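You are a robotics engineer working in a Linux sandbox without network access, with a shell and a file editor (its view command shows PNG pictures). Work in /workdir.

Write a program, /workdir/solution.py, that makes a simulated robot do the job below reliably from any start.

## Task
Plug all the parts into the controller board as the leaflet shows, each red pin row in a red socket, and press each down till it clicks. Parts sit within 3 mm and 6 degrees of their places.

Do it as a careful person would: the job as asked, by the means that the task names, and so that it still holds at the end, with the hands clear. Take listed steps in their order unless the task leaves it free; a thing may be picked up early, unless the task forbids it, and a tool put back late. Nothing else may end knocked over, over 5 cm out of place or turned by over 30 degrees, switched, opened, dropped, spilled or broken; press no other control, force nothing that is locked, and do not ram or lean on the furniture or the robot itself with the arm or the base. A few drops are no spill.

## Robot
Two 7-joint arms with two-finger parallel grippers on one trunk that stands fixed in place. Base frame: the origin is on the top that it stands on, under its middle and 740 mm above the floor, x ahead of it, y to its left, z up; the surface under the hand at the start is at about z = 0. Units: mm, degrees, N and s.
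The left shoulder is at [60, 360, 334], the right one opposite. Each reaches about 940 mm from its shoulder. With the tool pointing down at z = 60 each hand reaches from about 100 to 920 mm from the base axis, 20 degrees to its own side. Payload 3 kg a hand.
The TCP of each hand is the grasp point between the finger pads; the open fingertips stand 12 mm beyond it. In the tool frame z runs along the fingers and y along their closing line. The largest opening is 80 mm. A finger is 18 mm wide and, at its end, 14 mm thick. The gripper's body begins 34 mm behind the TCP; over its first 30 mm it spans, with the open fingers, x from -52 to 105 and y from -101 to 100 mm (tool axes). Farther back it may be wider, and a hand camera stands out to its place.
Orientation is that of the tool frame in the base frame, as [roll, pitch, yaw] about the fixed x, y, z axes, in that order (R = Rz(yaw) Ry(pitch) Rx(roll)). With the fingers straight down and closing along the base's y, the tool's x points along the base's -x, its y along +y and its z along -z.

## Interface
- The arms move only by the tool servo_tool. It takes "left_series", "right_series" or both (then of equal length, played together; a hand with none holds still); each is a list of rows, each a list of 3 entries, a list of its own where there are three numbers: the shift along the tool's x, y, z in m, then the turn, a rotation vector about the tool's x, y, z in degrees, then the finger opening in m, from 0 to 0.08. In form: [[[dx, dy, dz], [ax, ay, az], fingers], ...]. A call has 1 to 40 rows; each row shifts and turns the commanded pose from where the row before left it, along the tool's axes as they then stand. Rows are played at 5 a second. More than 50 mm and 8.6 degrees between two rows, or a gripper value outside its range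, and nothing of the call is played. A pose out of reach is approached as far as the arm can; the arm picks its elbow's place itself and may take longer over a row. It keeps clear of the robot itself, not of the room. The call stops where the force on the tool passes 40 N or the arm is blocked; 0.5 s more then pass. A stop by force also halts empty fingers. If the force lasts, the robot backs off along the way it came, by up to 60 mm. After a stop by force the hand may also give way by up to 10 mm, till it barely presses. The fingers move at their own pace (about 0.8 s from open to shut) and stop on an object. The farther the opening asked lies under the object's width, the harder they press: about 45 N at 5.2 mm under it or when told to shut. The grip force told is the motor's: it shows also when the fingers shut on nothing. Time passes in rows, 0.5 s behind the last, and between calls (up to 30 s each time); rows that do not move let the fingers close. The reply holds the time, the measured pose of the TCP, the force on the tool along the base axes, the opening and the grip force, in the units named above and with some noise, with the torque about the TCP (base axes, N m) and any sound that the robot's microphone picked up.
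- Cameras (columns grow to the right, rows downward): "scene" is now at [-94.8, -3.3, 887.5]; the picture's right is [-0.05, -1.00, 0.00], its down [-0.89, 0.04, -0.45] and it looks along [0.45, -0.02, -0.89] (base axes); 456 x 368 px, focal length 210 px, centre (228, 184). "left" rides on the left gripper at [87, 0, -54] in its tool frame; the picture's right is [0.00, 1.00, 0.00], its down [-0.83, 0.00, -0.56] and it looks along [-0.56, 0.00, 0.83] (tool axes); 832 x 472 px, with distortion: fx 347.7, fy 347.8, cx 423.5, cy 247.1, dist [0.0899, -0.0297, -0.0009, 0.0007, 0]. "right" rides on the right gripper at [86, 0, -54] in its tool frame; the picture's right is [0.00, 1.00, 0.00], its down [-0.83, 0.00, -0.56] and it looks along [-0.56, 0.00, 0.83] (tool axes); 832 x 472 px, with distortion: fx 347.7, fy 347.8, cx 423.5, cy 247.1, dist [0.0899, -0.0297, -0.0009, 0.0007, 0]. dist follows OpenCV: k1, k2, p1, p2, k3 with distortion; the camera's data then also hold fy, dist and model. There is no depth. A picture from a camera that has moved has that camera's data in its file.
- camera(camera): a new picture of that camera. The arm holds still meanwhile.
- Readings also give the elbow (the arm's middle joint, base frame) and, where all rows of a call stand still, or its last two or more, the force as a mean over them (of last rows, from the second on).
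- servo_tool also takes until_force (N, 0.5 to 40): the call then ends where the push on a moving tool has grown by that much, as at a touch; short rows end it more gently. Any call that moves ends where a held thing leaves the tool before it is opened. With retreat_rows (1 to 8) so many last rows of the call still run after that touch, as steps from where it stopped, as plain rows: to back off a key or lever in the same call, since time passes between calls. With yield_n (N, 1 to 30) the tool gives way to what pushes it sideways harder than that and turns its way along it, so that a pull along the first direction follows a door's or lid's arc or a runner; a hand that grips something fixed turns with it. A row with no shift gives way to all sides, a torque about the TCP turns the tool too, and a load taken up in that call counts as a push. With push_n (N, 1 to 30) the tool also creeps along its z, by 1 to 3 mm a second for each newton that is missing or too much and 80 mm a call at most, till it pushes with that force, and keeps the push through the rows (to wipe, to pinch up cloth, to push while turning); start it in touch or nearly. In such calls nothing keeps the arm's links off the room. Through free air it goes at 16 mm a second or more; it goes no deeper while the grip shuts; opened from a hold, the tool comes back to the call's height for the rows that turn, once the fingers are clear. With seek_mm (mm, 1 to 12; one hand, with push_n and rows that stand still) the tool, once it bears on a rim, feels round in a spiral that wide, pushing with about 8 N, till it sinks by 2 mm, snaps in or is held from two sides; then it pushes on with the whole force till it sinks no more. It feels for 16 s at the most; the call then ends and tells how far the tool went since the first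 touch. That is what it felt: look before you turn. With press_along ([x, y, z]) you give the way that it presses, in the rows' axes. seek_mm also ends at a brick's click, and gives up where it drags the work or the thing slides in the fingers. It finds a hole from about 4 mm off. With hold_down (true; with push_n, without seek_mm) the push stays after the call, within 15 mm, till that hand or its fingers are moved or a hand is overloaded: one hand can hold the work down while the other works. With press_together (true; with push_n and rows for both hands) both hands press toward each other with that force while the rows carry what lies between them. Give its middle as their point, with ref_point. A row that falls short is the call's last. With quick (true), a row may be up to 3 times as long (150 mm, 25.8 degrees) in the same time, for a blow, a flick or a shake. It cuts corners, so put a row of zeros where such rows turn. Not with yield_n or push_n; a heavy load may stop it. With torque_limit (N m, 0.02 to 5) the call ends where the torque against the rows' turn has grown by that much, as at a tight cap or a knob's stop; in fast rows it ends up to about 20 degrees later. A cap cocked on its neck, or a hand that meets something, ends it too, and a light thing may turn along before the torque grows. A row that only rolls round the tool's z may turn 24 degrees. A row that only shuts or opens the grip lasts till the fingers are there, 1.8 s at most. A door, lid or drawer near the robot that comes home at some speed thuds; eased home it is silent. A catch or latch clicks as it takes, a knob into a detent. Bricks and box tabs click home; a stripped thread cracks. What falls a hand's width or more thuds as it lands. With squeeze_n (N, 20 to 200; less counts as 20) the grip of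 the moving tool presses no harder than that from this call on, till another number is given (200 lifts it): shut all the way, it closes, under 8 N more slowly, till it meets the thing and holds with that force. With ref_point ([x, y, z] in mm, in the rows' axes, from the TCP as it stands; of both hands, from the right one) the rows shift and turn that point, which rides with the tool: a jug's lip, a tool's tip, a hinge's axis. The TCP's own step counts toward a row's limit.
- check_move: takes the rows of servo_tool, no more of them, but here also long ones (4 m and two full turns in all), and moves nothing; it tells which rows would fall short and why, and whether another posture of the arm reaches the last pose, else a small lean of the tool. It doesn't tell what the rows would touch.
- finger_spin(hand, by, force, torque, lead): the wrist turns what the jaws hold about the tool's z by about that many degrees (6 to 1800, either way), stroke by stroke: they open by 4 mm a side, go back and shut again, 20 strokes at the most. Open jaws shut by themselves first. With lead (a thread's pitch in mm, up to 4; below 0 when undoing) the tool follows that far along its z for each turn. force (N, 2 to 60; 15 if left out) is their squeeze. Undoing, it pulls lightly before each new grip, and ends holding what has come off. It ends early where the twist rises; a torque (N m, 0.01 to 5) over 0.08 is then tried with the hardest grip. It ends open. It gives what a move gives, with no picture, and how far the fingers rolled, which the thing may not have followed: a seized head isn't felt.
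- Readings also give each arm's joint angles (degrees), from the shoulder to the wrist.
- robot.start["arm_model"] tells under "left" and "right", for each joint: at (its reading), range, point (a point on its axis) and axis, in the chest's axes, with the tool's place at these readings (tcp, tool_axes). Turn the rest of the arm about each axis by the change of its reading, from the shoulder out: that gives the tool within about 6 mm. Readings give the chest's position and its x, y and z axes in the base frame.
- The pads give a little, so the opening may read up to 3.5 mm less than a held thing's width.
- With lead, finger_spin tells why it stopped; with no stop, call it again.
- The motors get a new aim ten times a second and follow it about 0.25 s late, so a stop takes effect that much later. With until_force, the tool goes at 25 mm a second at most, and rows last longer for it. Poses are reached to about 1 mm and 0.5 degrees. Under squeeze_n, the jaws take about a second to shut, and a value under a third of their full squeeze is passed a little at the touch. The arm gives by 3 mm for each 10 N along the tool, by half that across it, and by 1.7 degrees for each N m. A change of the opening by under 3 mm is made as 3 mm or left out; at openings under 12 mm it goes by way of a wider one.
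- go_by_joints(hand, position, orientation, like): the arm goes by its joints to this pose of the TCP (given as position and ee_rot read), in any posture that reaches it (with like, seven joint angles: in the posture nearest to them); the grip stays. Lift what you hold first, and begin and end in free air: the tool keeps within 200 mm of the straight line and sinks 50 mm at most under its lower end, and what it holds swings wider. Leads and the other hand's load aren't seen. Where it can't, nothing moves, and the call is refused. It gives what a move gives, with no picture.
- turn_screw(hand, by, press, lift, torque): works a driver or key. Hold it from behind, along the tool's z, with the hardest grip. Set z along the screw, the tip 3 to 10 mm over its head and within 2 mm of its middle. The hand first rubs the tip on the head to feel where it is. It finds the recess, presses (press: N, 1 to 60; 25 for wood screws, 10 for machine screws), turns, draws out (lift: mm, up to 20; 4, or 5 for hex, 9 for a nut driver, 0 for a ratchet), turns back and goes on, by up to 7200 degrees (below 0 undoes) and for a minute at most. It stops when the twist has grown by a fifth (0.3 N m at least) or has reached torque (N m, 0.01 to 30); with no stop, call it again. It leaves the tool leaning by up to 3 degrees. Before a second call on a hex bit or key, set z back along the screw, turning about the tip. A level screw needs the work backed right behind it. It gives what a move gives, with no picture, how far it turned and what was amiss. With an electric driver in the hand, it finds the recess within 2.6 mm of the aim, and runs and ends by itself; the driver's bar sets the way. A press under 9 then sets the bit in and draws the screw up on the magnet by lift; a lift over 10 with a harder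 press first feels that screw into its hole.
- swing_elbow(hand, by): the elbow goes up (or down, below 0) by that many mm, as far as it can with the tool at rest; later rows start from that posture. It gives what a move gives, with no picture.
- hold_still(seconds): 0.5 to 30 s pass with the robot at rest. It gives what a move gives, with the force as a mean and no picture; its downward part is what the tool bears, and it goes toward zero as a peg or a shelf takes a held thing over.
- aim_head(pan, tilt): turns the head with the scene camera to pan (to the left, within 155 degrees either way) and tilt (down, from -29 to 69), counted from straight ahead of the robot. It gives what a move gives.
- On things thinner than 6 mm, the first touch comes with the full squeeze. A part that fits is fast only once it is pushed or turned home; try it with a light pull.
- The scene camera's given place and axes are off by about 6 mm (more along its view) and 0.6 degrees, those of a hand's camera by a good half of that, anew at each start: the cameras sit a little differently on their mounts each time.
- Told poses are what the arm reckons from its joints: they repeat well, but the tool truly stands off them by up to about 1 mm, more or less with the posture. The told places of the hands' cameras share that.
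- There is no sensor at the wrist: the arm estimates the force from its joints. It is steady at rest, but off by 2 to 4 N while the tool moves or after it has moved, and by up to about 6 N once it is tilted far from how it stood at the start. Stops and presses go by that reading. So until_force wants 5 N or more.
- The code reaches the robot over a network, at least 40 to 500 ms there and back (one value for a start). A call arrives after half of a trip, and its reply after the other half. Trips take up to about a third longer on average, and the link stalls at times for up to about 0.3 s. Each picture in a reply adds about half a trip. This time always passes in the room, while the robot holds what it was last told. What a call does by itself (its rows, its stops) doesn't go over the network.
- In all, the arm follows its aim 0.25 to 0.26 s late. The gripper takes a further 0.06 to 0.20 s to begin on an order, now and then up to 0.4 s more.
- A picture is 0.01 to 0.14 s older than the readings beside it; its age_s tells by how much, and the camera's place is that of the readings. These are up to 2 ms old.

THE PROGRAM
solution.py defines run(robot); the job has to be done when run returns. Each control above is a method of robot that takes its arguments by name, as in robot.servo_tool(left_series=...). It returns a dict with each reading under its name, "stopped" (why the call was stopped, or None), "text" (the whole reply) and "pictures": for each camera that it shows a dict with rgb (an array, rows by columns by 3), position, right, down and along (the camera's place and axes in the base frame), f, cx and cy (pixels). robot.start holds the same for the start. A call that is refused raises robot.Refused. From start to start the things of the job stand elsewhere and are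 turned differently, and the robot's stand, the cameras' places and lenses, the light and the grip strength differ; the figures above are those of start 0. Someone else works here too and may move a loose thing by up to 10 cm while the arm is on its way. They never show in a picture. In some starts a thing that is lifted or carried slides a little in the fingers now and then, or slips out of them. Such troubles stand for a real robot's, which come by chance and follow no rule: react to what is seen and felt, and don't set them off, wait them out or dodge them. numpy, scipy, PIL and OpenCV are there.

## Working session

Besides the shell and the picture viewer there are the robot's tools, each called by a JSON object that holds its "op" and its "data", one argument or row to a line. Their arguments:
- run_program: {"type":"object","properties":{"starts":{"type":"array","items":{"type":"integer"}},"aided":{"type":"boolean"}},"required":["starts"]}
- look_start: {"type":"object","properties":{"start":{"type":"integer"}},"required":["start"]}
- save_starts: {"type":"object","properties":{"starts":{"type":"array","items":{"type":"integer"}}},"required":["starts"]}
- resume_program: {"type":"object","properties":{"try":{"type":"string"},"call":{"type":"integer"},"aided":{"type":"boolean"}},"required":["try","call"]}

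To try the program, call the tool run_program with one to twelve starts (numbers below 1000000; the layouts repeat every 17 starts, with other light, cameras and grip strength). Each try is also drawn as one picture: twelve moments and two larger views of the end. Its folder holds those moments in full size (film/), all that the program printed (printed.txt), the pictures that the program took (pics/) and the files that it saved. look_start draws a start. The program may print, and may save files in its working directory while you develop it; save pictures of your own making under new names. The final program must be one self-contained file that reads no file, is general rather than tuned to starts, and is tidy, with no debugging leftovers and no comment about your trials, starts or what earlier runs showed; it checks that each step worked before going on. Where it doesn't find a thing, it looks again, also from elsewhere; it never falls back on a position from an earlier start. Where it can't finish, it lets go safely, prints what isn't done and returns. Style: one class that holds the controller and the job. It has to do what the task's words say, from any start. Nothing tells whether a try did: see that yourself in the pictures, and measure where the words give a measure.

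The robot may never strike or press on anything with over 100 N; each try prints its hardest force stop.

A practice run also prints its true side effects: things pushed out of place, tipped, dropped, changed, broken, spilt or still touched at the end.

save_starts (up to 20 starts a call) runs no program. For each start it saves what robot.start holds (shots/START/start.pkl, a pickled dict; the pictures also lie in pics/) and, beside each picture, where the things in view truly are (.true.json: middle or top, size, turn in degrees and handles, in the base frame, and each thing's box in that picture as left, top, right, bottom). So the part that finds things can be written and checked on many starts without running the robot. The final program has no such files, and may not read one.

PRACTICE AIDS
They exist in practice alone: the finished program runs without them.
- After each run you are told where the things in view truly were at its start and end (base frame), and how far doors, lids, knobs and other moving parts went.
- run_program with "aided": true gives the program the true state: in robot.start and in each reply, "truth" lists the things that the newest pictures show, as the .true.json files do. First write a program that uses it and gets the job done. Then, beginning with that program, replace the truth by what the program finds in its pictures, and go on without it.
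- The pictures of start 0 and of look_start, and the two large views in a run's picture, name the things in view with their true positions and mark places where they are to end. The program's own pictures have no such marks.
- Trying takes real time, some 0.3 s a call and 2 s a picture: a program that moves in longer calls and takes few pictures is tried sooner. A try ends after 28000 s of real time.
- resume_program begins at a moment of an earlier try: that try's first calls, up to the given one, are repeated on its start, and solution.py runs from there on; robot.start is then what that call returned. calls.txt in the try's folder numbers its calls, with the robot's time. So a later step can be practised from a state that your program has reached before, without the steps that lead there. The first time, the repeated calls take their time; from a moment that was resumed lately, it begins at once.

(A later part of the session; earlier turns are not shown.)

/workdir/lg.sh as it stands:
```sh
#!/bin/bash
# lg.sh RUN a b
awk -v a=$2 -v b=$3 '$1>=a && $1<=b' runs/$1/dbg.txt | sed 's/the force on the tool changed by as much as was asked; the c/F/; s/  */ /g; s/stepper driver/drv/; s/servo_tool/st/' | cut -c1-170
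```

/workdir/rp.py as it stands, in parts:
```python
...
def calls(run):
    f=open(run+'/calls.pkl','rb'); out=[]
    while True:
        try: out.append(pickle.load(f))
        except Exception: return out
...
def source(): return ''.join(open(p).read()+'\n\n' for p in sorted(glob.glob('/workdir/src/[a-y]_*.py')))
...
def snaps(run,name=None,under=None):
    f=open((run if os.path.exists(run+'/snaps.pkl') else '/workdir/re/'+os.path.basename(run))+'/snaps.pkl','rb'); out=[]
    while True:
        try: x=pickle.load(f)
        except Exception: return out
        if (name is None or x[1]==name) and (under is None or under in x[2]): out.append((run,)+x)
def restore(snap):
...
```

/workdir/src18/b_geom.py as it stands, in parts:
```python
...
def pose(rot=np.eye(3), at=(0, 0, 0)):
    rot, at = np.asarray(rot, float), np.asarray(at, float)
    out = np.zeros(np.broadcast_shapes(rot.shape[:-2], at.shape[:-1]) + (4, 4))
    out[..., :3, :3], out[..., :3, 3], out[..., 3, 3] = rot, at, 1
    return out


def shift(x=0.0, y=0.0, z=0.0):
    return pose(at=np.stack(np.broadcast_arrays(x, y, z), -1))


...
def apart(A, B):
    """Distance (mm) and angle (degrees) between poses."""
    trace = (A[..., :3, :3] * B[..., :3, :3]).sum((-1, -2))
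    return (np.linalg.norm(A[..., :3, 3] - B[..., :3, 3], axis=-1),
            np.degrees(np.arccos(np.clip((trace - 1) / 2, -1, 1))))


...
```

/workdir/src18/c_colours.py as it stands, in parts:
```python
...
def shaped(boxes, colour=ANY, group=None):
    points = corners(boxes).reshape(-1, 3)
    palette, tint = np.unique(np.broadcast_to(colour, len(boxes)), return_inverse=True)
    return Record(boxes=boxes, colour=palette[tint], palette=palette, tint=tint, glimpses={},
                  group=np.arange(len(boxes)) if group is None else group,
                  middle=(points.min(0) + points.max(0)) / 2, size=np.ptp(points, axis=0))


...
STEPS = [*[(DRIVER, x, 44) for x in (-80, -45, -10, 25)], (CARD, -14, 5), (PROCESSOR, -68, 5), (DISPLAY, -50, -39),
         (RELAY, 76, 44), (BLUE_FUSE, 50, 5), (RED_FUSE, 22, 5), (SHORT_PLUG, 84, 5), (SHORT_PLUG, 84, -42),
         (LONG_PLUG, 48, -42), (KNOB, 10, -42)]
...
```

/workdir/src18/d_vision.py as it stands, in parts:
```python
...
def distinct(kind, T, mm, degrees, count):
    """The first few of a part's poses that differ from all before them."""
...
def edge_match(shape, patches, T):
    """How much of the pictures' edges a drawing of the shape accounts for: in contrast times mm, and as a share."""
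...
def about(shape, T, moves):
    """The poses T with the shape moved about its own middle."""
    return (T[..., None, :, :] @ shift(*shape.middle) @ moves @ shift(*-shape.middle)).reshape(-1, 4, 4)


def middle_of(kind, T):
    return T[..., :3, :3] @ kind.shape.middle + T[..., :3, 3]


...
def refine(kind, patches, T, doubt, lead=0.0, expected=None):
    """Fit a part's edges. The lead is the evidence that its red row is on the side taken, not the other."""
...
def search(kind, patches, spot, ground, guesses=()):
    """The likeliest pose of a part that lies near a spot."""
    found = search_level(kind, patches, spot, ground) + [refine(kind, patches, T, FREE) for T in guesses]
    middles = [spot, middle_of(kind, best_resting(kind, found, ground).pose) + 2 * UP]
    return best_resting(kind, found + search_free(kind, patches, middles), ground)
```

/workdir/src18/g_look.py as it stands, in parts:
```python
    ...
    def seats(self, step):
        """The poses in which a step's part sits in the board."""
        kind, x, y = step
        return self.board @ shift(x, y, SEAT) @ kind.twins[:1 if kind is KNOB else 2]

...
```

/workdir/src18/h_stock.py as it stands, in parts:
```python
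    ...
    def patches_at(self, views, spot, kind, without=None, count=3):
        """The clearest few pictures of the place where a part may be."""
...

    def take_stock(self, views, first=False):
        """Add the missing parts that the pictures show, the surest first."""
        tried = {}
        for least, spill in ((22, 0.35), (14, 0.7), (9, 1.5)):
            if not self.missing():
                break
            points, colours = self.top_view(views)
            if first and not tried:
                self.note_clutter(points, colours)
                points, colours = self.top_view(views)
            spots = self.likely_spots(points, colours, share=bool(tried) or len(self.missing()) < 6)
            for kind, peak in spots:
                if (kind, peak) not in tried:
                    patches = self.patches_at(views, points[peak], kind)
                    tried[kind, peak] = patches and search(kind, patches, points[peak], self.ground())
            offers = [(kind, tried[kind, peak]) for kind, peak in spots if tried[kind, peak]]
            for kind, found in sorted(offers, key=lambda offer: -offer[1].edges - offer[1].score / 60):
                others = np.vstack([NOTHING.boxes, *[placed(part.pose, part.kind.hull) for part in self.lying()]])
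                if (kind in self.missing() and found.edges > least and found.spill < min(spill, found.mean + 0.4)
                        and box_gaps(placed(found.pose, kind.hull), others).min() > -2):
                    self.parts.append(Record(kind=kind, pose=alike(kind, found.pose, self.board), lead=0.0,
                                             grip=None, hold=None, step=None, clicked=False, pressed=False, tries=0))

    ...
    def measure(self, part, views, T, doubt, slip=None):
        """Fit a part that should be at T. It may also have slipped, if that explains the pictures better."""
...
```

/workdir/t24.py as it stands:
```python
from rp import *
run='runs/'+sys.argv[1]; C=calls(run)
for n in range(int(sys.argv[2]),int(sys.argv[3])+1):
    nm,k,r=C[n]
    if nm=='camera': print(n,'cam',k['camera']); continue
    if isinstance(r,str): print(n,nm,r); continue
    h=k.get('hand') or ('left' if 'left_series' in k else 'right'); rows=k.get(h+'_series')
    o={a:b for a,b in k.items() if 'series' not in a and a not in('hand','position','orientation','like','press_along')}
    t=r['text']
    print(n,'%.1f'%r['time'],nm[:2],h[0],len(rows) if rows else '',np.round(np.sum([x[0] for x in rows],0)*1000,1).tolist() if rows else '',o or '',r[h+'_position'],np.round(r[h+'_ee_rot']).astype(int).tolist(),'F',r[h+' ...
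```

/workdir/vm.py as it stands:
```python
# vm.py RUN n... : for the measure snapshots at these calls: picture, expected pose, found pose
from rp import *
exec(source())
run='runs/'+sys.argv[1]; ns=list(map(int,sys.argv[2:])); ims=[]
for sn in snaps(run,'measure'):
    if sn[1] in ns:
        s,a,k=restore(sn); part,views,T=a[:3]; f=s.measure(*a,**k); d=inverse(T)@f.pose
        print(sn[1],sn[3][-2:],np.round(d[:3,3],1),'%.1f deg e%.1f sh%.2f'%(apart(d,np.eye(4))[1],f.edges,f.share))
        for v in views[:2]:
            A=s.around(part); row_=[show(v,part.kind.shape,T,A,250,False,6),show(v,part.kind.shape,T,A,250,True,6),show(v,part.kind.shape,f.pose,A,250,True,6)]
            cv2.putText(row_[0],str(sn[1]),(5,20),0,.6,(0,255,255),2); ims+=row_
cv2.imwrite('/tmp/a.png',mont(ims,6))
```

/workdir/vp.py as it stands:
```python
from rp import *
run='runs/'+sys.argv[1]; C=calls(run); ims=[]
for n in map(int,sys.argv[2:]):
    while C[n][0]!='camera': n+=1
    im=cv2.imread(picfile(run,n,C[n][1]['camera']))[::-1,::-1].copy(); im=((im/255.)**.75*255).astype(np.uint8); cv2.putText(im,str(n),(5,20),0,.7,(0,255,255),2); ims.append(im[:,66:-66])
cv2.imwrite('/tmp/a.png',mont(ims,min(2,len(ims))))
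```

```bash
cd /workdir && ./lg.sh 018_start54 895 990 | cut -c1-130; ./lg.sh 018_start55 585 612| cut -c1-130; ./lg.sh 018_start57 200 230| cut -c1-130; ./lg.sh 018_start53 1125 1175| cut -c1-130
```

```text
 895 1714.0 measure 1 d [-0.4, 0.0, 0.2] 1.5 deg e34.4 sh0.37 m0.2 sp0.1 seen1.35 lead0
 895 1714.0 board [0.5, 0.5, 0.5] sh0.59
 898 1718.9 board [0.1, -0.1, -0.4] sh0.47
 899 1723.0 ! st F 
 904 1729.0 press 15 from [0.1, 0.3, 0.1] to [0.3, -0.3, 0.0] F [-2.1, -2.7, 8.5]
 912 1738.9 press 35 from [0.3, -0.3, 0.0] to [-0.3, -0.4, -0.3] F [0.7, -0.3, 0.0]
 914 1740.0 measure 1 d [-2.0, -0.4, 0.8] 3.9 deg e10.8 sh0.22 m-1.9 sp0.0 seen1.36 lead0
 919 1749.8 side_view right -> [view] (0.5)
 919 1749.8 measure 2 d [-2.4, -0.4, 1.0] 4.1 deg e8.9 sh0.24 m-1.1 sp0.0 seen1.04 lead0
 919 1749.8 board [0.8, 0.9, -0.0] sh0.35
 919 1749.8 push_in False from [0.3, -0.8, 44.9] to [1.3, -3.9, 0.8] F [1.2, -0.4, 0.7]
 922 1756.7 board? [-0.2, -0.1, -0.2] sh0.42
 931 1774.2 side_view right -> [view] (0.5)
 931 1774.2 measure 2 d [-0.3, 0.0, 0.4] 1.8 deg e26.8 sh0.41 m0.4 sp0.1 seen1.15 lead0
 931 1774.2 board [-0.2, -0.2, 0.0] sh0.55
 934 1779.2 board [-0.2, -0.2, 0.1] sh0.43
 935 1784.0 ! st F 
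 940 1790.1 press 15 from [0.7, -0.0, 2.4] to [-0.6, 0.1, 2.2] F [-1.2, 1.5, 4.1]
 947 1798.8 press 35 from [-0.6, 0.1, 2.2] to [-1.3, -0.0, 2.2] F [-2.2, 1.2, 4.0]
 949 1799.8 measure 1 d [-0.4, -0.1, -0.1] 1.1 deg e20.0 sh0.37 m-0.2 sp0.1 seen1.24 lead0
 949 1799.8 board [0.1, 0.4, -0.1] sh0.37
 949 1799.8 push_in True from [0.0, -0.2, 45.5] to [-0.5, -0.2, 2.3] F [-0.5, 0.9, 3.0]
 953 1807.8 measure 1 d [2.3, 1.6, 2.9] 12.1 deg e10.7 sh0.18 m0.4 sp0.1 seen1.04 lead0
 953 1807.8 stands relay [view] -> inf (0.5)
 959 1816.1 measure 2 d [1.1, 1.3, -0.8] 1.8 deg e17.6 sh0.38 m0.1 sp0.1 seen1.08 lead0
 959 1816.1 stands relay [view view] -> 0.62 (0.8)
 965 1830.0 ! st F 
 975 1842.2 press 35 from [0.2, 0.1, 32.7] to [-0.1, -0.2, 32.7] F [1.0, 0.5, 2.2]
 977 1844.9 press_home relay -> None (0.2)
 984 1852.6 measure 2 d [2.0, 1.0, -0.5] 2.3 deg e22.8 sh0.43 m0.6 sp0.1 seen1.14 lead0
 984 1852.6 stands relay [view view] -> inf (0.9)
 984 1852.6 secure SETBACK it does not click home
 984 1852.6 plug_in SETBACK it does not click home
 984 1852.6 fit SETBACK it does not click home
 984 1852.6 FIT 7 relay
 588 1147.1 press 15 from [-0.2, 1.4, 6.2] to [-0.4, 0.1, 1.9] F [1.0, 1.8, 0.5]
 597 1158.2 press 35 from [-0.4, 0.1, 1.9] to [-0.9, -0.3, -0.4] F [-0.5, 1.2, 2.6]
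 599 1159.4 measure 1 d [0.1, 0.1, 0.4] 0.6 deg e8.2 sh0.34 m0.5 sp0.6 seen1.03 lead1079
 599 1159.4 board [0.5, 0.8, 0.0] sh0.37
 599 1159.4 push_in True from [-0.1, 0.8, 45.3] to [-0.2, -0.7, -0.1] F [-0.6, 1.3, 2.6]
 603 1167.7 measure 1 d [-1.3, -0.9, 3.9] 14.5 deg e25.8 sh0.40 m1.7 sp0.0 seen1.06 lead635
 603 1167.7 stands card reader [view] -> inf (0.4)
 609 1175.6 measure 2 d [-0.3, -0.6, 2.5] 15.1 deg e40.6 sh0.62 m1.4 sp0.0 seen1.08 lead564
 609 1175.6 stands card reader [view view] -> inf (0.8)
 609 1175.6 secure SETBACK it does not click home
 609 1175.6 plug_in SETBACK it does not click home
 609 1175.6 fit SETBACK it does not click home
 609 1175.6 FIT 4 card reader
 204 336.8 press 15 from [0.2, -0.3, 1.1] to [0.1, 0.0, 1.1] F [-0.2, -0.1, 2.0]
 212 344.9 press 35 from [0.1, 0.0, 1.1] to [0.2, -0.2, -1.5] F [-0.2, 0.0, 3.0]
 214 345.6 measure 1 d [0.0, -0.0, 0.0] 0.8 deg e6.7 sh0.23 m-0.2 sp0.2 seen0.92 lead2009
 218 352.5 side_view right -> [view] (0.6)
 218 352.5 measure 2 d [0.1, -0.1, 0.1] 0.7 deg e3.8 sh0.24 m-0.9 sp0.2 seen0.67 lead1907
 218 352.5 board [0.4, 1.5, 0.0] sh0.54
 218 352.5 push_in True from [-3.1, 0.0, 44.0] to [1.9, -0.6, -1.5] F [-0.2, -0.3, 2.8]
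 222 360.2 measure 1 d [-0.8, -3.8, 1.2] 3.8 deg e14.4 sh0.36 m0.3 sp0.0 seen1.08 lead392
 222 360.2 stands drv [view] -> inf (0.3)
 228 366.1 measure 2 d [-0.7, -4.0, 0.6] 1.6 deg e33.6 sh0.60 m0.6 sp0.0 seen1.03 lead371
 228 366.1 stands drv [view view] -> inf (0.7)
 228 366.1 secure SETBACK it does not click home
 228 366.1 plug_in SETBACK it does not click home
 228 366.1 fit SETBACK it does not click home
 228 366.1 FIT 1 drv
1125 1814.6 press 15 from [-0.5, 0.4, 2.3] to [0.3, -0.1, 1.6] F [1.8, 1.7, 0.7]
1128 1817.5 ! st None heard: snap
1129 1818.3 press 35 click from [0.3, -0.1, 1.6] to [0.1, -0.2, -0.5] F [3.1, 0.2, 0.3]
1129 1818.3 push_in True click from [0.5, 0.2, 45.7] to [0.1, -0.2, -0.5] F [3.1, 0.2, 0.3]
1133 1822.4 measure 1 d [-0.4, -0.5, -0.8] 0.4 deg e47.7 sh0.66 m1.4 sp0.0 seen1.01 lead0
1133 1822.4 stands knob [view] -> 0.14 (0.4)
1146 1837.1 measure 3 d [-0.8, -1.7, 0.4] 0.7 deg e38.1 sh0.59 m0.3 sp0.0 seen1.15 lead0
1146 1837.1 stands long terminal plug [view view view] -> 0.42 (1.3)
1146 1837.1 measure 3 d [-1.4, -0.4, -1.1] 2.2 deg e33.5 sh0.50 m1.1 sp0.1 seen1.25 lead433
1146 1837.1 stands drv [view view view] -> 0.74 (0.8)
1146 1837.1 measure 3 d [-0.2, -0.9, 0.0] 1.6 deg e24.3 sh0.63 m0.2 sp0.0 seen1.15 lead0
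1146 1837.1 stands short terminal plug [view view view] -> 0.52 (0.8)
1146 1837.1 measure 3 d [-0.4, -0.8, 0.9] 0.8 deg e21.5 sh0.58 m0.4 sp0.1 seen1.26 lead0
1146 1837.1 stands short terminal plug [view view view] -> 0.93 (0.9)
1146 1837.1 measure 3 d [-0.5, -0.7, -1.1] 1.7 deg e38.1 sh0.52 m0.8 sp0.1 seen1.16 lead355
1146 1837.1 stands drv [view view view] -> 0.56 (1.1)
1146 1837.1 measure 3 d [-0.9, 0.9, 0.3] 9.1 deg e21.4 sh0.54 m0.5 sp0.0 seen1.01 lead0
1146 1837.1 stands red fuse [view view view] -> 3.05 (0.8)
1152 1848.2 measure 2 d [-1.0, 0.7, 0.2] 8.9 deg e23.3 sh0.60 m0.7 sp0.0 seen0.86 lead0
1152 1848.2 stands red fuse [view view] -> 2.96 (0.5)
1158 1860.5 ! st F 
1166 1868.1 press 35 from [-0.4, 0.7, 12.7] to [0.3, 0.8, 12.4] F [2.1, 2.1, 3.0]
1168 1870.4 press_home red fuse -> None (0.2)
```

```bash
cd /workdir && export OMP_NUM_THREADS=1 OPENBLAS_NUM_THREADS=1; ./lg.sh 018_start57 170 204| cut -c1-130; python3 vm.py 018_start54 895 959; cp /tmp/a.png /tmp/b.png;  python3 vm.py 018_start57 $(awk '$1>=180 && $1<=228 && $3=="measure"{print $1}' runs/018_start57/dbg.txt);  python3 -c "
import cv2,numpy as np
cv2.imwrite('/tmp/a.png',np.vstack([cv2.imread('/tmp/b.png'),cv2.imread('/tmp/a.png')]))"
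```

```text
 170 292.9 REFUSED go_by_joints it found no way there; nothing moved
 178 302.1 measure 2 d [0.2, 0.3, -0.0] 3.6 deg e41.9 sh0.44 m-0.7 sp0.5 seen1.07 lead1195
 178 302.1 measure 1 d [0.1, -0.3, 0.1] 0.1 deg e31.8 sh0.42 m-0.1 sp0.2 seen1.03 lead1443
 181 307.8 reach dz 0.0
 182 309.0 grasp right w 10.9 34.6 F [-0.7, 1.4, 1.3] short [-0.1, -0.1, 0.7]
 188 314.4 measure 2 d [-0.1, -0.5, -0.2] 1.1 deg e38.2 sh0.49 m-0.3 sp0.3 seen0.98 lead1447
 188 314.4 hand_over left [drv -45 44] -> right (4.5)
 191 317.8 measure 1 d [0.1, -0.1, -1.6] 9.0 deg e32.0 sh0.49 m0.1 sp0.2 seen0.99 lead1671
 195 324.6 side_view right -> [view] (0.5)
 195 324.6 measure 2 d [0.4, 2.4, -1.2] 8.5 deg e25.6 sh0.53 m-0.1 sp0.2 seen0.99 lead1732
 195 324.6 board [-0.0, -0.6, 0.2] sh0.68
 198 328.6 board [0.0, 0.1, -0.2] sh0.62
 199 332.0 ! st F 
 204 336.8 press 15 from [0.2, -0.3, 1.1] to [0.1, 0.0, 1.1] F [-0.2, -0.1, 2.0]
895 ['plug_in', 'examine'] [-0.  -0.4  0.2] 1.5 deg e34.4 sh0.37
959 ['secure', 'stands'] [-1.3  1.1 -0.8] 1.8 deg e17.6 sh0.38
188 ['hand_over', 'examine'] [ 0.6 -0.1  0. ] 1.1 deg e38.2 sh0.49
191 ['plug_in', 'examine'] [ 0.1  0.1 -1.6] 9.0 deg e32.0 sh0.49
195 ['plug_in', 'examine'] [-2.4  0.4 -1.2] 8.5 deg e25.6 sh0.53
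214 ['push_in', 'examine'] [0. 0. 0.] 0.8 deg e6.7 sh0.23
218 ['push_in', 'examine'] [0.1 0.1 0.1] 0.7 deg e3.8 sh0.24
222 ['secure', 'stands'] [ 3.8 -0.9  1.2] 3.8 deg e14.4 sh0.36
228 ['secure', 'stands'] [ 4.  -0.7  0.6] 1.6 deg e33.6 sh0.60
```

View /tmp/a.png

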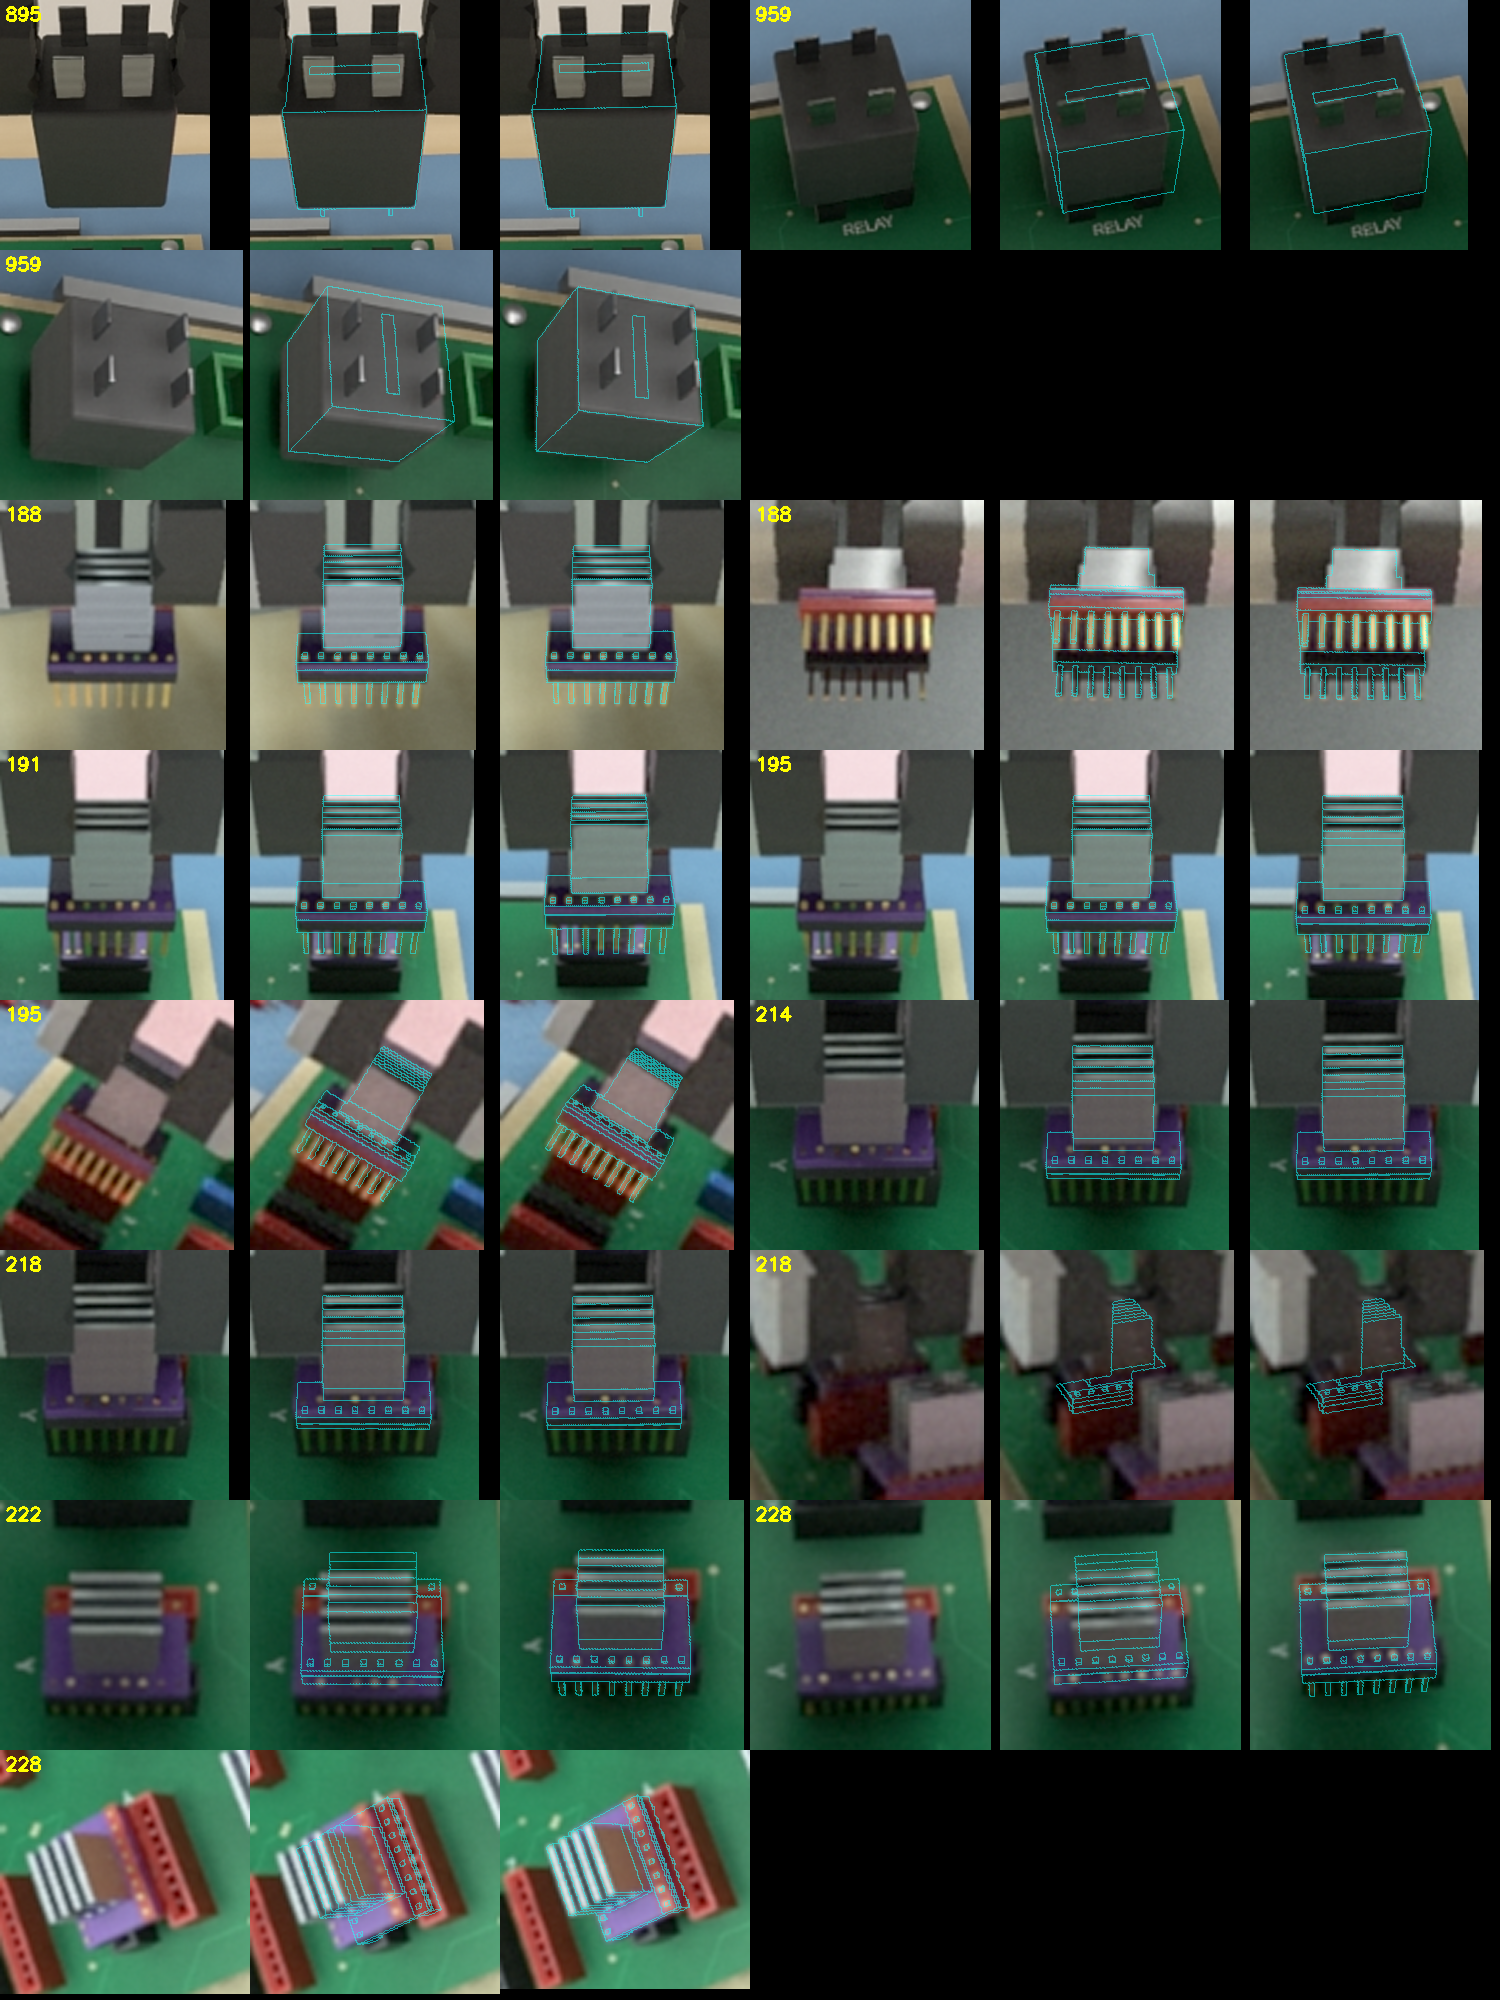

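```bash
cd /workdir && cat > st2.py <<'E'
import sys,glob,re,collections
D=collections.defaultdict(list)
for b in sys.argv[1:]:
  for run in sorted(glob.glob(f'runs/{b}_*')):
    L=open(run+'/dbg.txt').read().split('\n'); kind=''; first=None
    for l in L:
        w=l.split()
        if len(w)<3: continue
        if w[2]=='FIT': kind=' '.join(w[4:6])[:7]; first=None
        if w[2]=='press' and w[3]=='15': first=float(re.search(r'from \[([^]]*)\]',l).group(1).split(',')[2])
        if w[2]=='push_in':
            D[kind].append((first if first is not None else -9,'click' in l,run[-2:]+':'+w[0])); first=None
for k,v in D.items():
    print(k,len(v),'ok:',' '.join('%.1f'%x[0] for x in sorted(v) if x[1])); print('     no click:',' '.join('%.1f(%s)'%(x[0],x[2]) for x in sorted(v) if not x[1]))
E
python3 st2.py 017 018
```

```text
stepper 61 ok: 4.1 4.2 4.2 4.4 4.7 4.7 4.8 4.8 4.8 4.9 4.9 4.9 5.0 5.1 5.2 5.2 5.2 5.2 5.2 5.2 5.2 5.2 5.2 5.2 5.3 5.3 5.3 5.3 5.4 5.4 5.4 5.4 5.4 5.5 5.5 5.5 5.5 5.6 5.6 5.6 5.6 5.6 5.6 5.7 5.7 5.8 5.8 5.8 5.8 5.8 5.8 5.9 6.1 6.2 6.3 6.4 6.7 7.8
     no click: 1.1(57:218) 7.9(51:210) 8.1(41:85)
card re 16 ok: 5.2 5.2 5.2 5.3 5.4 5.5 5.5 5.6 5.6 5.6 5.8
     no click: -9.0(60:444) 5.2(56:526) 5.3(44:355) 5.5(59:635) 6.2(55:599)
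process 14 ok: 4.2 4.9 4.9 5.0 5.0 5.0 5.1 5.1 5.1 5.2 5.3 5.4 5.5
     no click: 5.5(41:489)
display 13 ok: 5.1 5.1 5.1 5.1 5.1 5.2 5.3 5.4 5.4 5.5 5.7 6.0 6.3
     no click: 
relay 15 ok: 4.9 5.0 5.0 5.1 5.2 5.2 5.2 5.7 5.8 5.9 6.2 6.5
     no click: 0.1(54:919) 0.5(56:812) 2.4(54:949)
blue fu 13 ok: 5.2 5.3 5.6 5.7 5.8 6.0 6.1 6.1 6.2 6.3 6.3 6.9
     no click: 7.3(41:782)
red fus 10 ok: 5.5 5.6 5.8 5.9 6.0 6.1 6.1 6.2
     no click: -0.3(41:941) 6.4(41:1017)
short t 13 ok: 4.6 5.9 6.0 6.1 6.2 6.2 6.3 6.4 6.5 6.5 6.5 6.7 7.4
     no click: 
long te 5 ok: 5.4 5.9 6.0 6.2 6.8
     no click: 
knob 3 ok: 2.0 2.3 8.2
     no click: 
```

```bash
cd /workdir && export OMP_NUM_THREADS=1 OPENBLAS_NUM_THREADS=1; cat > t50.py <<'E'
# lookalike margins over all measure snapshots
from rp import *
exec(source())
np.set_printoptions(suppress=True,linewidth=200,precision=1)
CUBE=np.round(Rotation.create_group('O').as_matrix())
def lookalikes(kind):
    body=shaped(kind.hull[:kind.solid]); R=CUBE[np.abs(np.abs(CUBE)@body.size-body.size).max(1)<3]
    T=about(body,np.eye(4)[None],pose(R)); T=T[np.argsort(apart(T,np.eye(4))[1])]
    return distinct(kind,T,1,5,99)[1:]
want=sys.argv[1]
for run in sorted(glob.glob('runs/018_*'))+sorted(glob.glob('runs/017_*')):
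    out=[]
    for sn in snaps(run,'measure'):
        if want.encode() not in sn[4]: continue
        try: s,a,k=restore(sn)
        except Exception as e: continue
        part,views,T=a[:3]
        if want not in part.kind.name: continue
        try: f=s.measure(*a,**k)
        except Setback: continue
        A=lookalikes(part.kind); E=[edge_match(part.kind.shape,f.patches,f.pose@a_)[0] for a_ in A]; j=int(np.argmax(E))
        out.append('%d%s%d:%.0f%+.1f'%(sn[1],sn[3][-1][0],len(views),f.edges,E[j]-f.edges)+('#%d'%j if E[j]>f.edges else ''))
    if out: print(run[-2:],' '.join(out),flush=True)
E
time python3 t50.py relay
```

```text
53 655p1:32-4.5 664e1:50-0.8 671e2:39-4.1 679e2:24-7.0 679h1:19-5.4 689e2:29-14.7 696e2:45-18.3 696h1:35-5.9 706e2:40-11.9 710e1:24-3.1 735p1:26-5.6 744e1:66-12.0 752e2:35-11.3 752h1:36-7.6 762e2:34-7.7 766e1:29-3.7 782s1:24-4.7 1176s3:42-8.1
54 808p1:27-12.1 817e1:16-3.8 824e2:16-4.7 824h1:14-4.7 834e2:20-5.1 838e1:26-1.7 865p1:25+6.2#10 874e1:7+0.2#6 875e1:7+0.2#6 882e2:6+4.2#10 882h1:11+10.8#10 892e2:9+8.6#10 895e1:34+32.5#10 914e1:11+16.2#10 919e2:9+10.2#10 931e2:27+16.4#10 949e1:20+25.5#10 953s1:11+0.0#1 959s2:18+6.3#10 984s2:23+6.3#10 998p1:16-2.3 1009e1:35-9.6 1017e2:31-7.9 1017h1:35-5.5 1027e2:29-7.1 1031e1:43-1.9 1049s1:30-1.2
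55 921p1:20-3.0 930e1:28-1.5 933e1:33-1.5 957p1:26-13.1 966e1:37-3.2 974e2:27-5.8 974h1:27-5.8 984e2:32-5.7 988e1:39-2.0 1007s1:21-1.9
56 712p1:27-4.8 721e1:27-2.1 728e2:39-4.4 728h1:37-6.4 738e2:44-6.6 742e1:26-3.4 765p1:15+3.3#10 774e1:27+7.8#10 784e2:30+5.6#10 787e1:17+4.9#10 791e2:17+4.8#10 808e1:5+1.1#10 812e2:13+3.2#10 816s1:11+4.2#10 837s2:22+9.0#10 857s2:21+8.7#10
57 831p1:30-2.5 840e1:37-2.8 843e1:52-3.0 869p1:34-3.4 878e1:56-6.9 886e2:35-9.7 886h1:37-9.2 896e2:27-6.8 900e1:28-2.2 917s1:26-5.0
59 896p1:37-2.3 905e1:34-1.2 906e1:34-1.2 909e1:45-1.6 932p1:28-3.4 941e1:17-6.8 949e2:39-9.9 949h1:51-6.5 959e2:36-5.0 964e1:55-3.6 983s1:32-2.4
60 634p1:35-3.6 643e1:33-3.2 646e1:26-3.8 671p1:8+3.7#3 680e1:5+2.3#3 686e2:26+5.7#3 694e2:11+9.3#3 694h1:17+6.5#3 718p1:52-2.7 727e1:33-11.6 734e2:22-1.8 734h1:40-1.9 744e2:34-5.9 748e1:23-3.1 752e2:38-3.0 770s1:21-3.8
41 667p1:29-1.7 675e1:32-2.5 678e1:54-3.8 681e1:29-1.6 697s1:39-3.5
42 563p1:41-3.6 571e1:25-0.9 574e1:17-2.0 577e1:11-2.2 581e2:18-2.0 596s1:15-2.2 1086s3:32-5.6
44 506p1:38-3.0 514e1:32-1.6 517e1:22-1.8 520e1:12-1.7 537s1:13-2.8 969s3:36-4.7
46 708p1:31-1.2 716e1:36-0.7 719e1:37-1.0 722e1:23-1.6 738s1:37-1.9
49 596p1:21-7.0 604e1:48-8.8 611e2:19-3.6 611h1:35-6.1 621e2:43-11.3 625e1:31-3.4 628e1:20-3.2 645s1:23-4.2
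52 894p1:30-2.7 902e1:35-1.8 905e1:55-3.7 908e1:36-1.7 924s1:34-2.7
real	2m44.716s
user	2m41.507s
sys	0m0.748s
```

```bash
cd /workdir && export OMP_NUM_THREADS=1 OPENBLAS_NUM_THREADS=1; (python3 t50.py "terminal" > /tmp/o1.txt & python3 t50.py fuse > /tmp/o2.txt; python3 t50.py knob > /tmp/o3.txt; wait); for f in 1 2 3; do echo == $f; cat /tmp/o$f.txt | tr ' ' '\n' | grep -c ':'; awk '{printf "%s:", $1; for(i=2;i<=NF;i++) if ($i ~ /#/) printf " %s", $i; print ""}' /tmp/o$f.txt | awk 'NF>1'; done
```

```text
== 1
143
== 2
237
60: 781p1:0+0.3#0
== 3
27
53: 1101p1:18+0.1#0 1114e1:11+0.4#0 1115e1:11+0.4#0
42: 1039p1:7+0.1#0 1051e1:11+0.5#0 1052e1:11+0.5#0 1055e1:7+0.6#0 1056e1:7+0.6#0 1072s1:37+0.1#0 1086s3:37+0.0#0
44: 930e1:15+0.1#0 934e2:12+0.2#0 937e1:8+0.0#0 969s3:36+1.0#0
```

```bash
cd /workdir && export OMP_NUM_THREADS=1 OPENBLAS_NUM_THREADS=1; cat > t51.py <<'E'
# seat hypothesis: occupied vs empty
from rp import *
import collections
exec(source())
np.set_printoptions(suppress=True,linewidth=200,precision=1)
D=collections.defaultdict(list)
for run in sorted(glob.glob('runs/018_*'))[int(sys.argv[1])::2]:
    S=snaps(run,'take_stock')
    for sn in S[:1]+S[1:][-3:]:
        s,a,k=restore(sn); views=a[0]
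        for step in STEPS[3:]:
            kind=step[0]; part=next((p for p in s.parts if p.step==step),None); seat=s.seats(step)[0]
            P=s.patches_at(views,middle_of(kind,seat),kind,part)
            if not P: continue
            f=max((refine(kind,P,shift(z=z)@seat,((.7,.7,1.5),1.5)) for z in (0,kind.entry-1)),key=lambda f:f.edges)
            D[kind.name,part is not None].append('%s:%d e%.0f/%.2f/%.1f'%(run[-2:],sn[1],f.edges,f.share,f.mean))
for k in sorted(D):
    v=sorted(D[k],key=lambda x:float(x.split('/')[1]))
    print(k,len(v),' '.join(v[:3] if k[1] else v[-5:]))
E
python3 t51.py 0 > /tmp/o1.txt & python3 t51.py 1 > /tmp/o2.txt; wait; sort /tmp/o1.txt /tmp/o2.txt
```

```text
('blue fuse', False) 16 53:40 e11/0.39/-0.7 55:863 e9/0.39/-0.9 55:947 e9/0.42/-1.3 53:599 e12/0.47/-0.3 55:823 e10/0.47/-0.4
('blue fuse', False) 16 56:1211 e20/0.63/0.4 56:1131 e22/0.65/0.3 60:995 e24/0.69/0.1 60:1009 e26/0.70/0.0 60:1021 e28/0.70/0.3
('card reader', False) 6 60:40 e7/0.16/-2.6 54:40 e6/0.17/-2.7 58:40 e8/0.17/-2.7 58:895 e9/0.20/-2.7 56:40 e10/0.22/-2.7
('card reader', False) 7 59:40 e9/0.19/-2.7 57:40 e10/0.20/-2.7 59:548 e9/0.21/-2.7 57:608 e10/0.23/-2.7 53:434 e17/0.25/-1.2
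('card reader', True) 10 54:752 e58/0.73/1.5 56:1211 e82/0.73/2.2 54:725 e44/0.74/1.2
('card reader', True) 9 59:842 e42/0.69/1.6 53:599 e53/0.71/1.9 55:863 e77/0.73/2.3
('display', False) 12 55:40 e-3/-0.03/-2.0 59:40 e0/0.00/-2.1 57:608 e8/0.05/-2.1 59:548 e7/0.08/-2.1 53:434 e7/0.09/-2.1
('display', False) 9 58:40 e0/0.00/-2.1 54:40 e0/0.01/-2.1 58:935 e1/0.02/-2.0 58:895 e8/0.06/-2.1 58:1024 e8/0.12/-2.1
('display', True) 4 55:947 e163/0.65/1.4 59:922 e156/0.66/1.4 53:723 e172/0.68/1.4
('display', True) 7 56:1211 e152/0.49/0.5 56:1171 e168/0.52/0.5 56:1131 e170/0.53/0.5
('knob', False) 16 59:922 e-3/-0.06/-2.2 57:608 e-2/-0.03/-2.3 53:723 e-1/-0.01/-2.3 53:434 e1/0.02/-2.5 57:857 e3/0.04/0.0
('knob', False) 16 60:1021 e-5/-0.06/-2.6 54:853 e-3/-0.05/-1.8 60:995 e-4/-0.05/-2.7 60:1009 e-4/-0.05/-2.7 58:895 e1/0.01/-2.4
('long terminal plug', False) 16 53:723 e14/0.22/-1.4 59:922 e13/0.24/-1.4 53:434 e17/0.25/-1.4 59:548 e15/0.25/-1.4 57:857 e19/0.31/-1.0
('long terminal plug', False) 16 56:1171 e9/0.17/-1.1 58:40 e11/0.18/-1.4 58:1024 e13/0.20/-1.4 54:853 e16/0.26/-1.4 58:895 e16/0.26/-1.4
('processor', False) 7 56:40 e12/0.16/-2.5 58:40 e12/0.16/-2.5 58:1024 e20/0.16/0.2 58:935 e11/0.23/-2.5 58:895 e15/0.25/-2.6
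('processor', False) 7 57:40 e10/0.13/-2.5 55:40 e9/0.14/-2.5 53:40 e11/0.15/-2.5 53:434 e15/0.27/-2.5 57:608 e16/0.27/-2.5
('processor', True) 9 55:863 e107/0.68/1.9 55:947 e109/0.71/1.9 55:823 e98/0.74/1.9
('processor', True) 9 56:1211 e91/0.62/1.8 56:1171 e92/0.63/1.8 56:1131 e96/0.65/1.8
('red fuse', False) 16 54:725 e6/0.39/-0.8 58:1024 e13/0.42/-0.9 60:995 e13/0.44/-1.3 60:1009 e14/0.44/-1.3 60:1021 e14/0.44/-1.3
('red fuse', False) 16 57:857 e9/0.38/-0.9 53:723 e12/0.39/-0.8 55:823 e11/0.39/-0.9 53:434 e11/0.43/-1.0 53:599 e13/0.45/-0.7
('relay', False) 12 59:40 e7/0.07/-2.2 53:723 e5/0.09/-2.2 59:548 e6/0.09/-2.1 57:608 e9/0.11/-2.1 55:947 e7/0.12/-2.1
('relay', False) 9 60:40 e1/0.01/-2.4 56:40 e6/0.06/-2.1 54:853 e4/0.07/-2.2 58:40 e8/0.08/-2.3 58:1024 e17/0.17/-2.4
('relay', True) 6 56:1211 e29/0.37/1.9 56:1171 e30/0.38/1.9 56:1131 e29/0.39/1.9
('short terminal plug', False) 32 54:725 e6/0.23/-1.2 56:1131 e7/0.23/-1.2 56:1171 e8/0.23/-1.2 54:725 e8/0.25/-1.5 54:752 e8/0.27/-0.7
('short terminal plug', False) 32 55:823 e9/0.26/-1.1 57:778 e9/0.27/-1.6 55:823 e10/0.28/-1.3 57:778 e10/0.28/-1.2 53:599 e11/0.29/-1.3
('stepper driver', False) 4 55:40 e7/0.24/-2.3 57:40 e10/0.26/-2.3 53:40 e10/0.27/-2.3 59:40 e11/0.28/-2.3
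('stepper driver', False) 7 56:40 e8/0.26/-2.3 60:40 e10/0.27/-2.3 58:935 e8/0.30/-2.4 58:895 e17/0.35/0.4 58:1024 e12/0.37/-2.2
('stepper driver', True) 11 57:857 e34/0.52/1.5 59:548 e28/0.53/0.5 59:922 e29/0.53/1.8
('stepper driver', True) 6 54:853 e32/0.54/1.4 54:725 e14/0.57/-0.1 54:752 e22/0.57/0.3
```

```bash
cd /workdir && export OMP_NUM_THREADS=1 OPENBLAS_NUM_THREADS=1; ./lg.sh 018_start58 292 350 | cut -c1-150; python3 t24.py 018_start58 328 342 | cut -c1-200; python3 - <<'E'
from rp import *
run='runs/018_start58'; C=calls(run); print([n for n in range(320,390) if C[n][0]=='camera'])
E
```

```text
 292 486.0 measure 1 d [0.1, 0.2, 0.0] 1.0 deg e21.9 sh0.50 m0.9 sp0.1 seen1.00 lead348
 292 486.0 stands drv [view] -> 0.32 (0.3)
 292 486.0 FIT 3 drv
 299 493.3 inspect drv <[310.2, 428.0, 11.3] z[0.33, -0.89, -0.33] y-160> lead130 True (2)
 299 493.3 choose_grip drv left [x15/27 a112 tip[0, 5, -1] sk0 c0.7] (4)
 304 505.2 measure 1 d [-3.9, -0.3, 0.2] 2.8 deg e0.2 sh0.05 m-3.0 sp0.0 seen1.03 lead131
 304 505.2 pick_up SETBACK it has been moved
 304 505.2 fit SETBACK it has been moved
 304 505.2 FIT 3 drv
 321 532.8 take_stock [view view] -> None (3.2)
 321 532.8 forget drv [312.0, 423.5, 9.6] -> None (3.4)
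 321 532.8 inspect drv <[310.2, 428.0, 11.3] z[0.33, -0.89, -0.33] y-160> lead130 False (6)
 327 542.0 inspect drv <[362.5, 499.6, 11.3] z[0.32, -0.89, -0.33] y-160> lead133 True (2)
 327 542.0 choose_grip drv left [x15/28 a94 tip[0, 5, -4] sk0 c0.7] (6)
 331 553.1 measure 1 d [0.0, -0.4, -0.0] 0.6 deg e22.9 sh0.67 m2.0 sp0.0 seen0.91 lead222
 334 558.2 reach None dz 0.0
 335 559.2 grasp left w 14.8 31.8 F [-0.6, -0.2, 0.4] short [-0.0, 0.1, 0.5]
 338 564.1 ! st the held thing left the tool; the commanded pose is now the 
 338 564.1 lift SETBACK it slips out of the fingers
 338 564.1 pick_up SETBACK it slips out of the fingers
 338 564.1 fit SETBACK it slips out of the fingers
 346 573.2 take_stock [view view] -> None (4.8)
 346 573.2 forget drv [361.7, 502.5, 99.8] -> None (5.0)
 346 573.2 FIT 3 drv
328 549.6 se l 1 [0, 0, 0]  [438.3, 511.3, 56.8] [180, -66, -168] F [-0.6, 0.9, -0.1] w 27.7  
329 552.4 go l    [366.2, 489.0, 67.6] [-180, -15, 109] F [-1.3, 0.1, 0.6] w 27.7  
330 553.1 se l 1 [0, 0, 0]  [366.1, 489.3, 67.7] [-180, -15, 110] F [-0.9, 0.3, 0.2] w 27.7  
331 cam left
332 554.4 se l 1 [-0.0, -0.4, -0.1]  [366.0, 489.2, 67.8] [180, -15, 109] F [0.0, 0.9, 0.2] w 27.7  
333 557.0 se l 10 [0.0, -0.0, 46.1] {'until_force': 9} [361.8, 500.4, 23.3] [-180, -15, 109] F [-0.1, 0.6, 1.8] w 27.7  
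334 558.2 se l 3 [0.0, -0.0, 4.0] {'until_force': 6} [361.6, 501.5, 19.8] [-180, -15, 109] F [-0.6, -0.2, 0.7] w 27.7  
335 559.2 se l 1 [0, 0, 0]  [361.6, 501.5, 19.8] [-180, -15, 109] F [-0.6, -0.2, 0.4] w 14.8  
336 560.8 se l 5 [1.8, -0.1, -7.3] {'until_force': 10} [361.7, 501.8, 27.4] [-180, -15, 109] F [-0.6, 0.6, 0.2] w 14.8  
337 562.6 se l 6 [2.2, 0.2, -7.3] {'until_force': 10} [361.8, 501.9, 35.1] [-180, -15, 109] F [-0.7, -0.4, -0.6] w 14.8  
338 564.1 se l 4 [11.6, -0.0, -43.5]  [361.5, 502.4, 79.9] [-180, -15, 109] F [-0.2, 0.2, 0.4] w 0.0 stopped in row 4 (left hand): the held thing left the tool;  
339 566.5 se l 9 [5.2, -0.0, -19.4] {'until_force': 10} [361.7, 502.5, 99.9] [180, -15, 109] F [-0.6, -1.2, 1.1] w 0.0  
340 568.0 se l 1 [0, 0, 0]  [361.7, 502.5, 99.8] [180, -15, 109] F [-0.6, -1.1, 1.1] w 79.8  
341 569.5 go l    [365.8, 525.0, 203.5] [-180, -29, 100] F [0.6, -0.8, 1.2] w 79.8  
342 570.2 se l 1 [0, 0, 0]  [365.9, 524.9, 203.2] [-180, -29, 100] F [0.6, -1.1, 1.2] w 79.8  
[321, 324, 327, 331, 343, 346, 351, 354, 358, 361, 364, 367, 370, 374, 377, 380, 383, 386]
```

```bash
cd /workdir && export OMP_NUM_THREADS=1 OPENBLAS_NUM_THREADS=1; python3 vp.py 018_start58 327 331 343 346 367 370
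```

```text
(no output)
```

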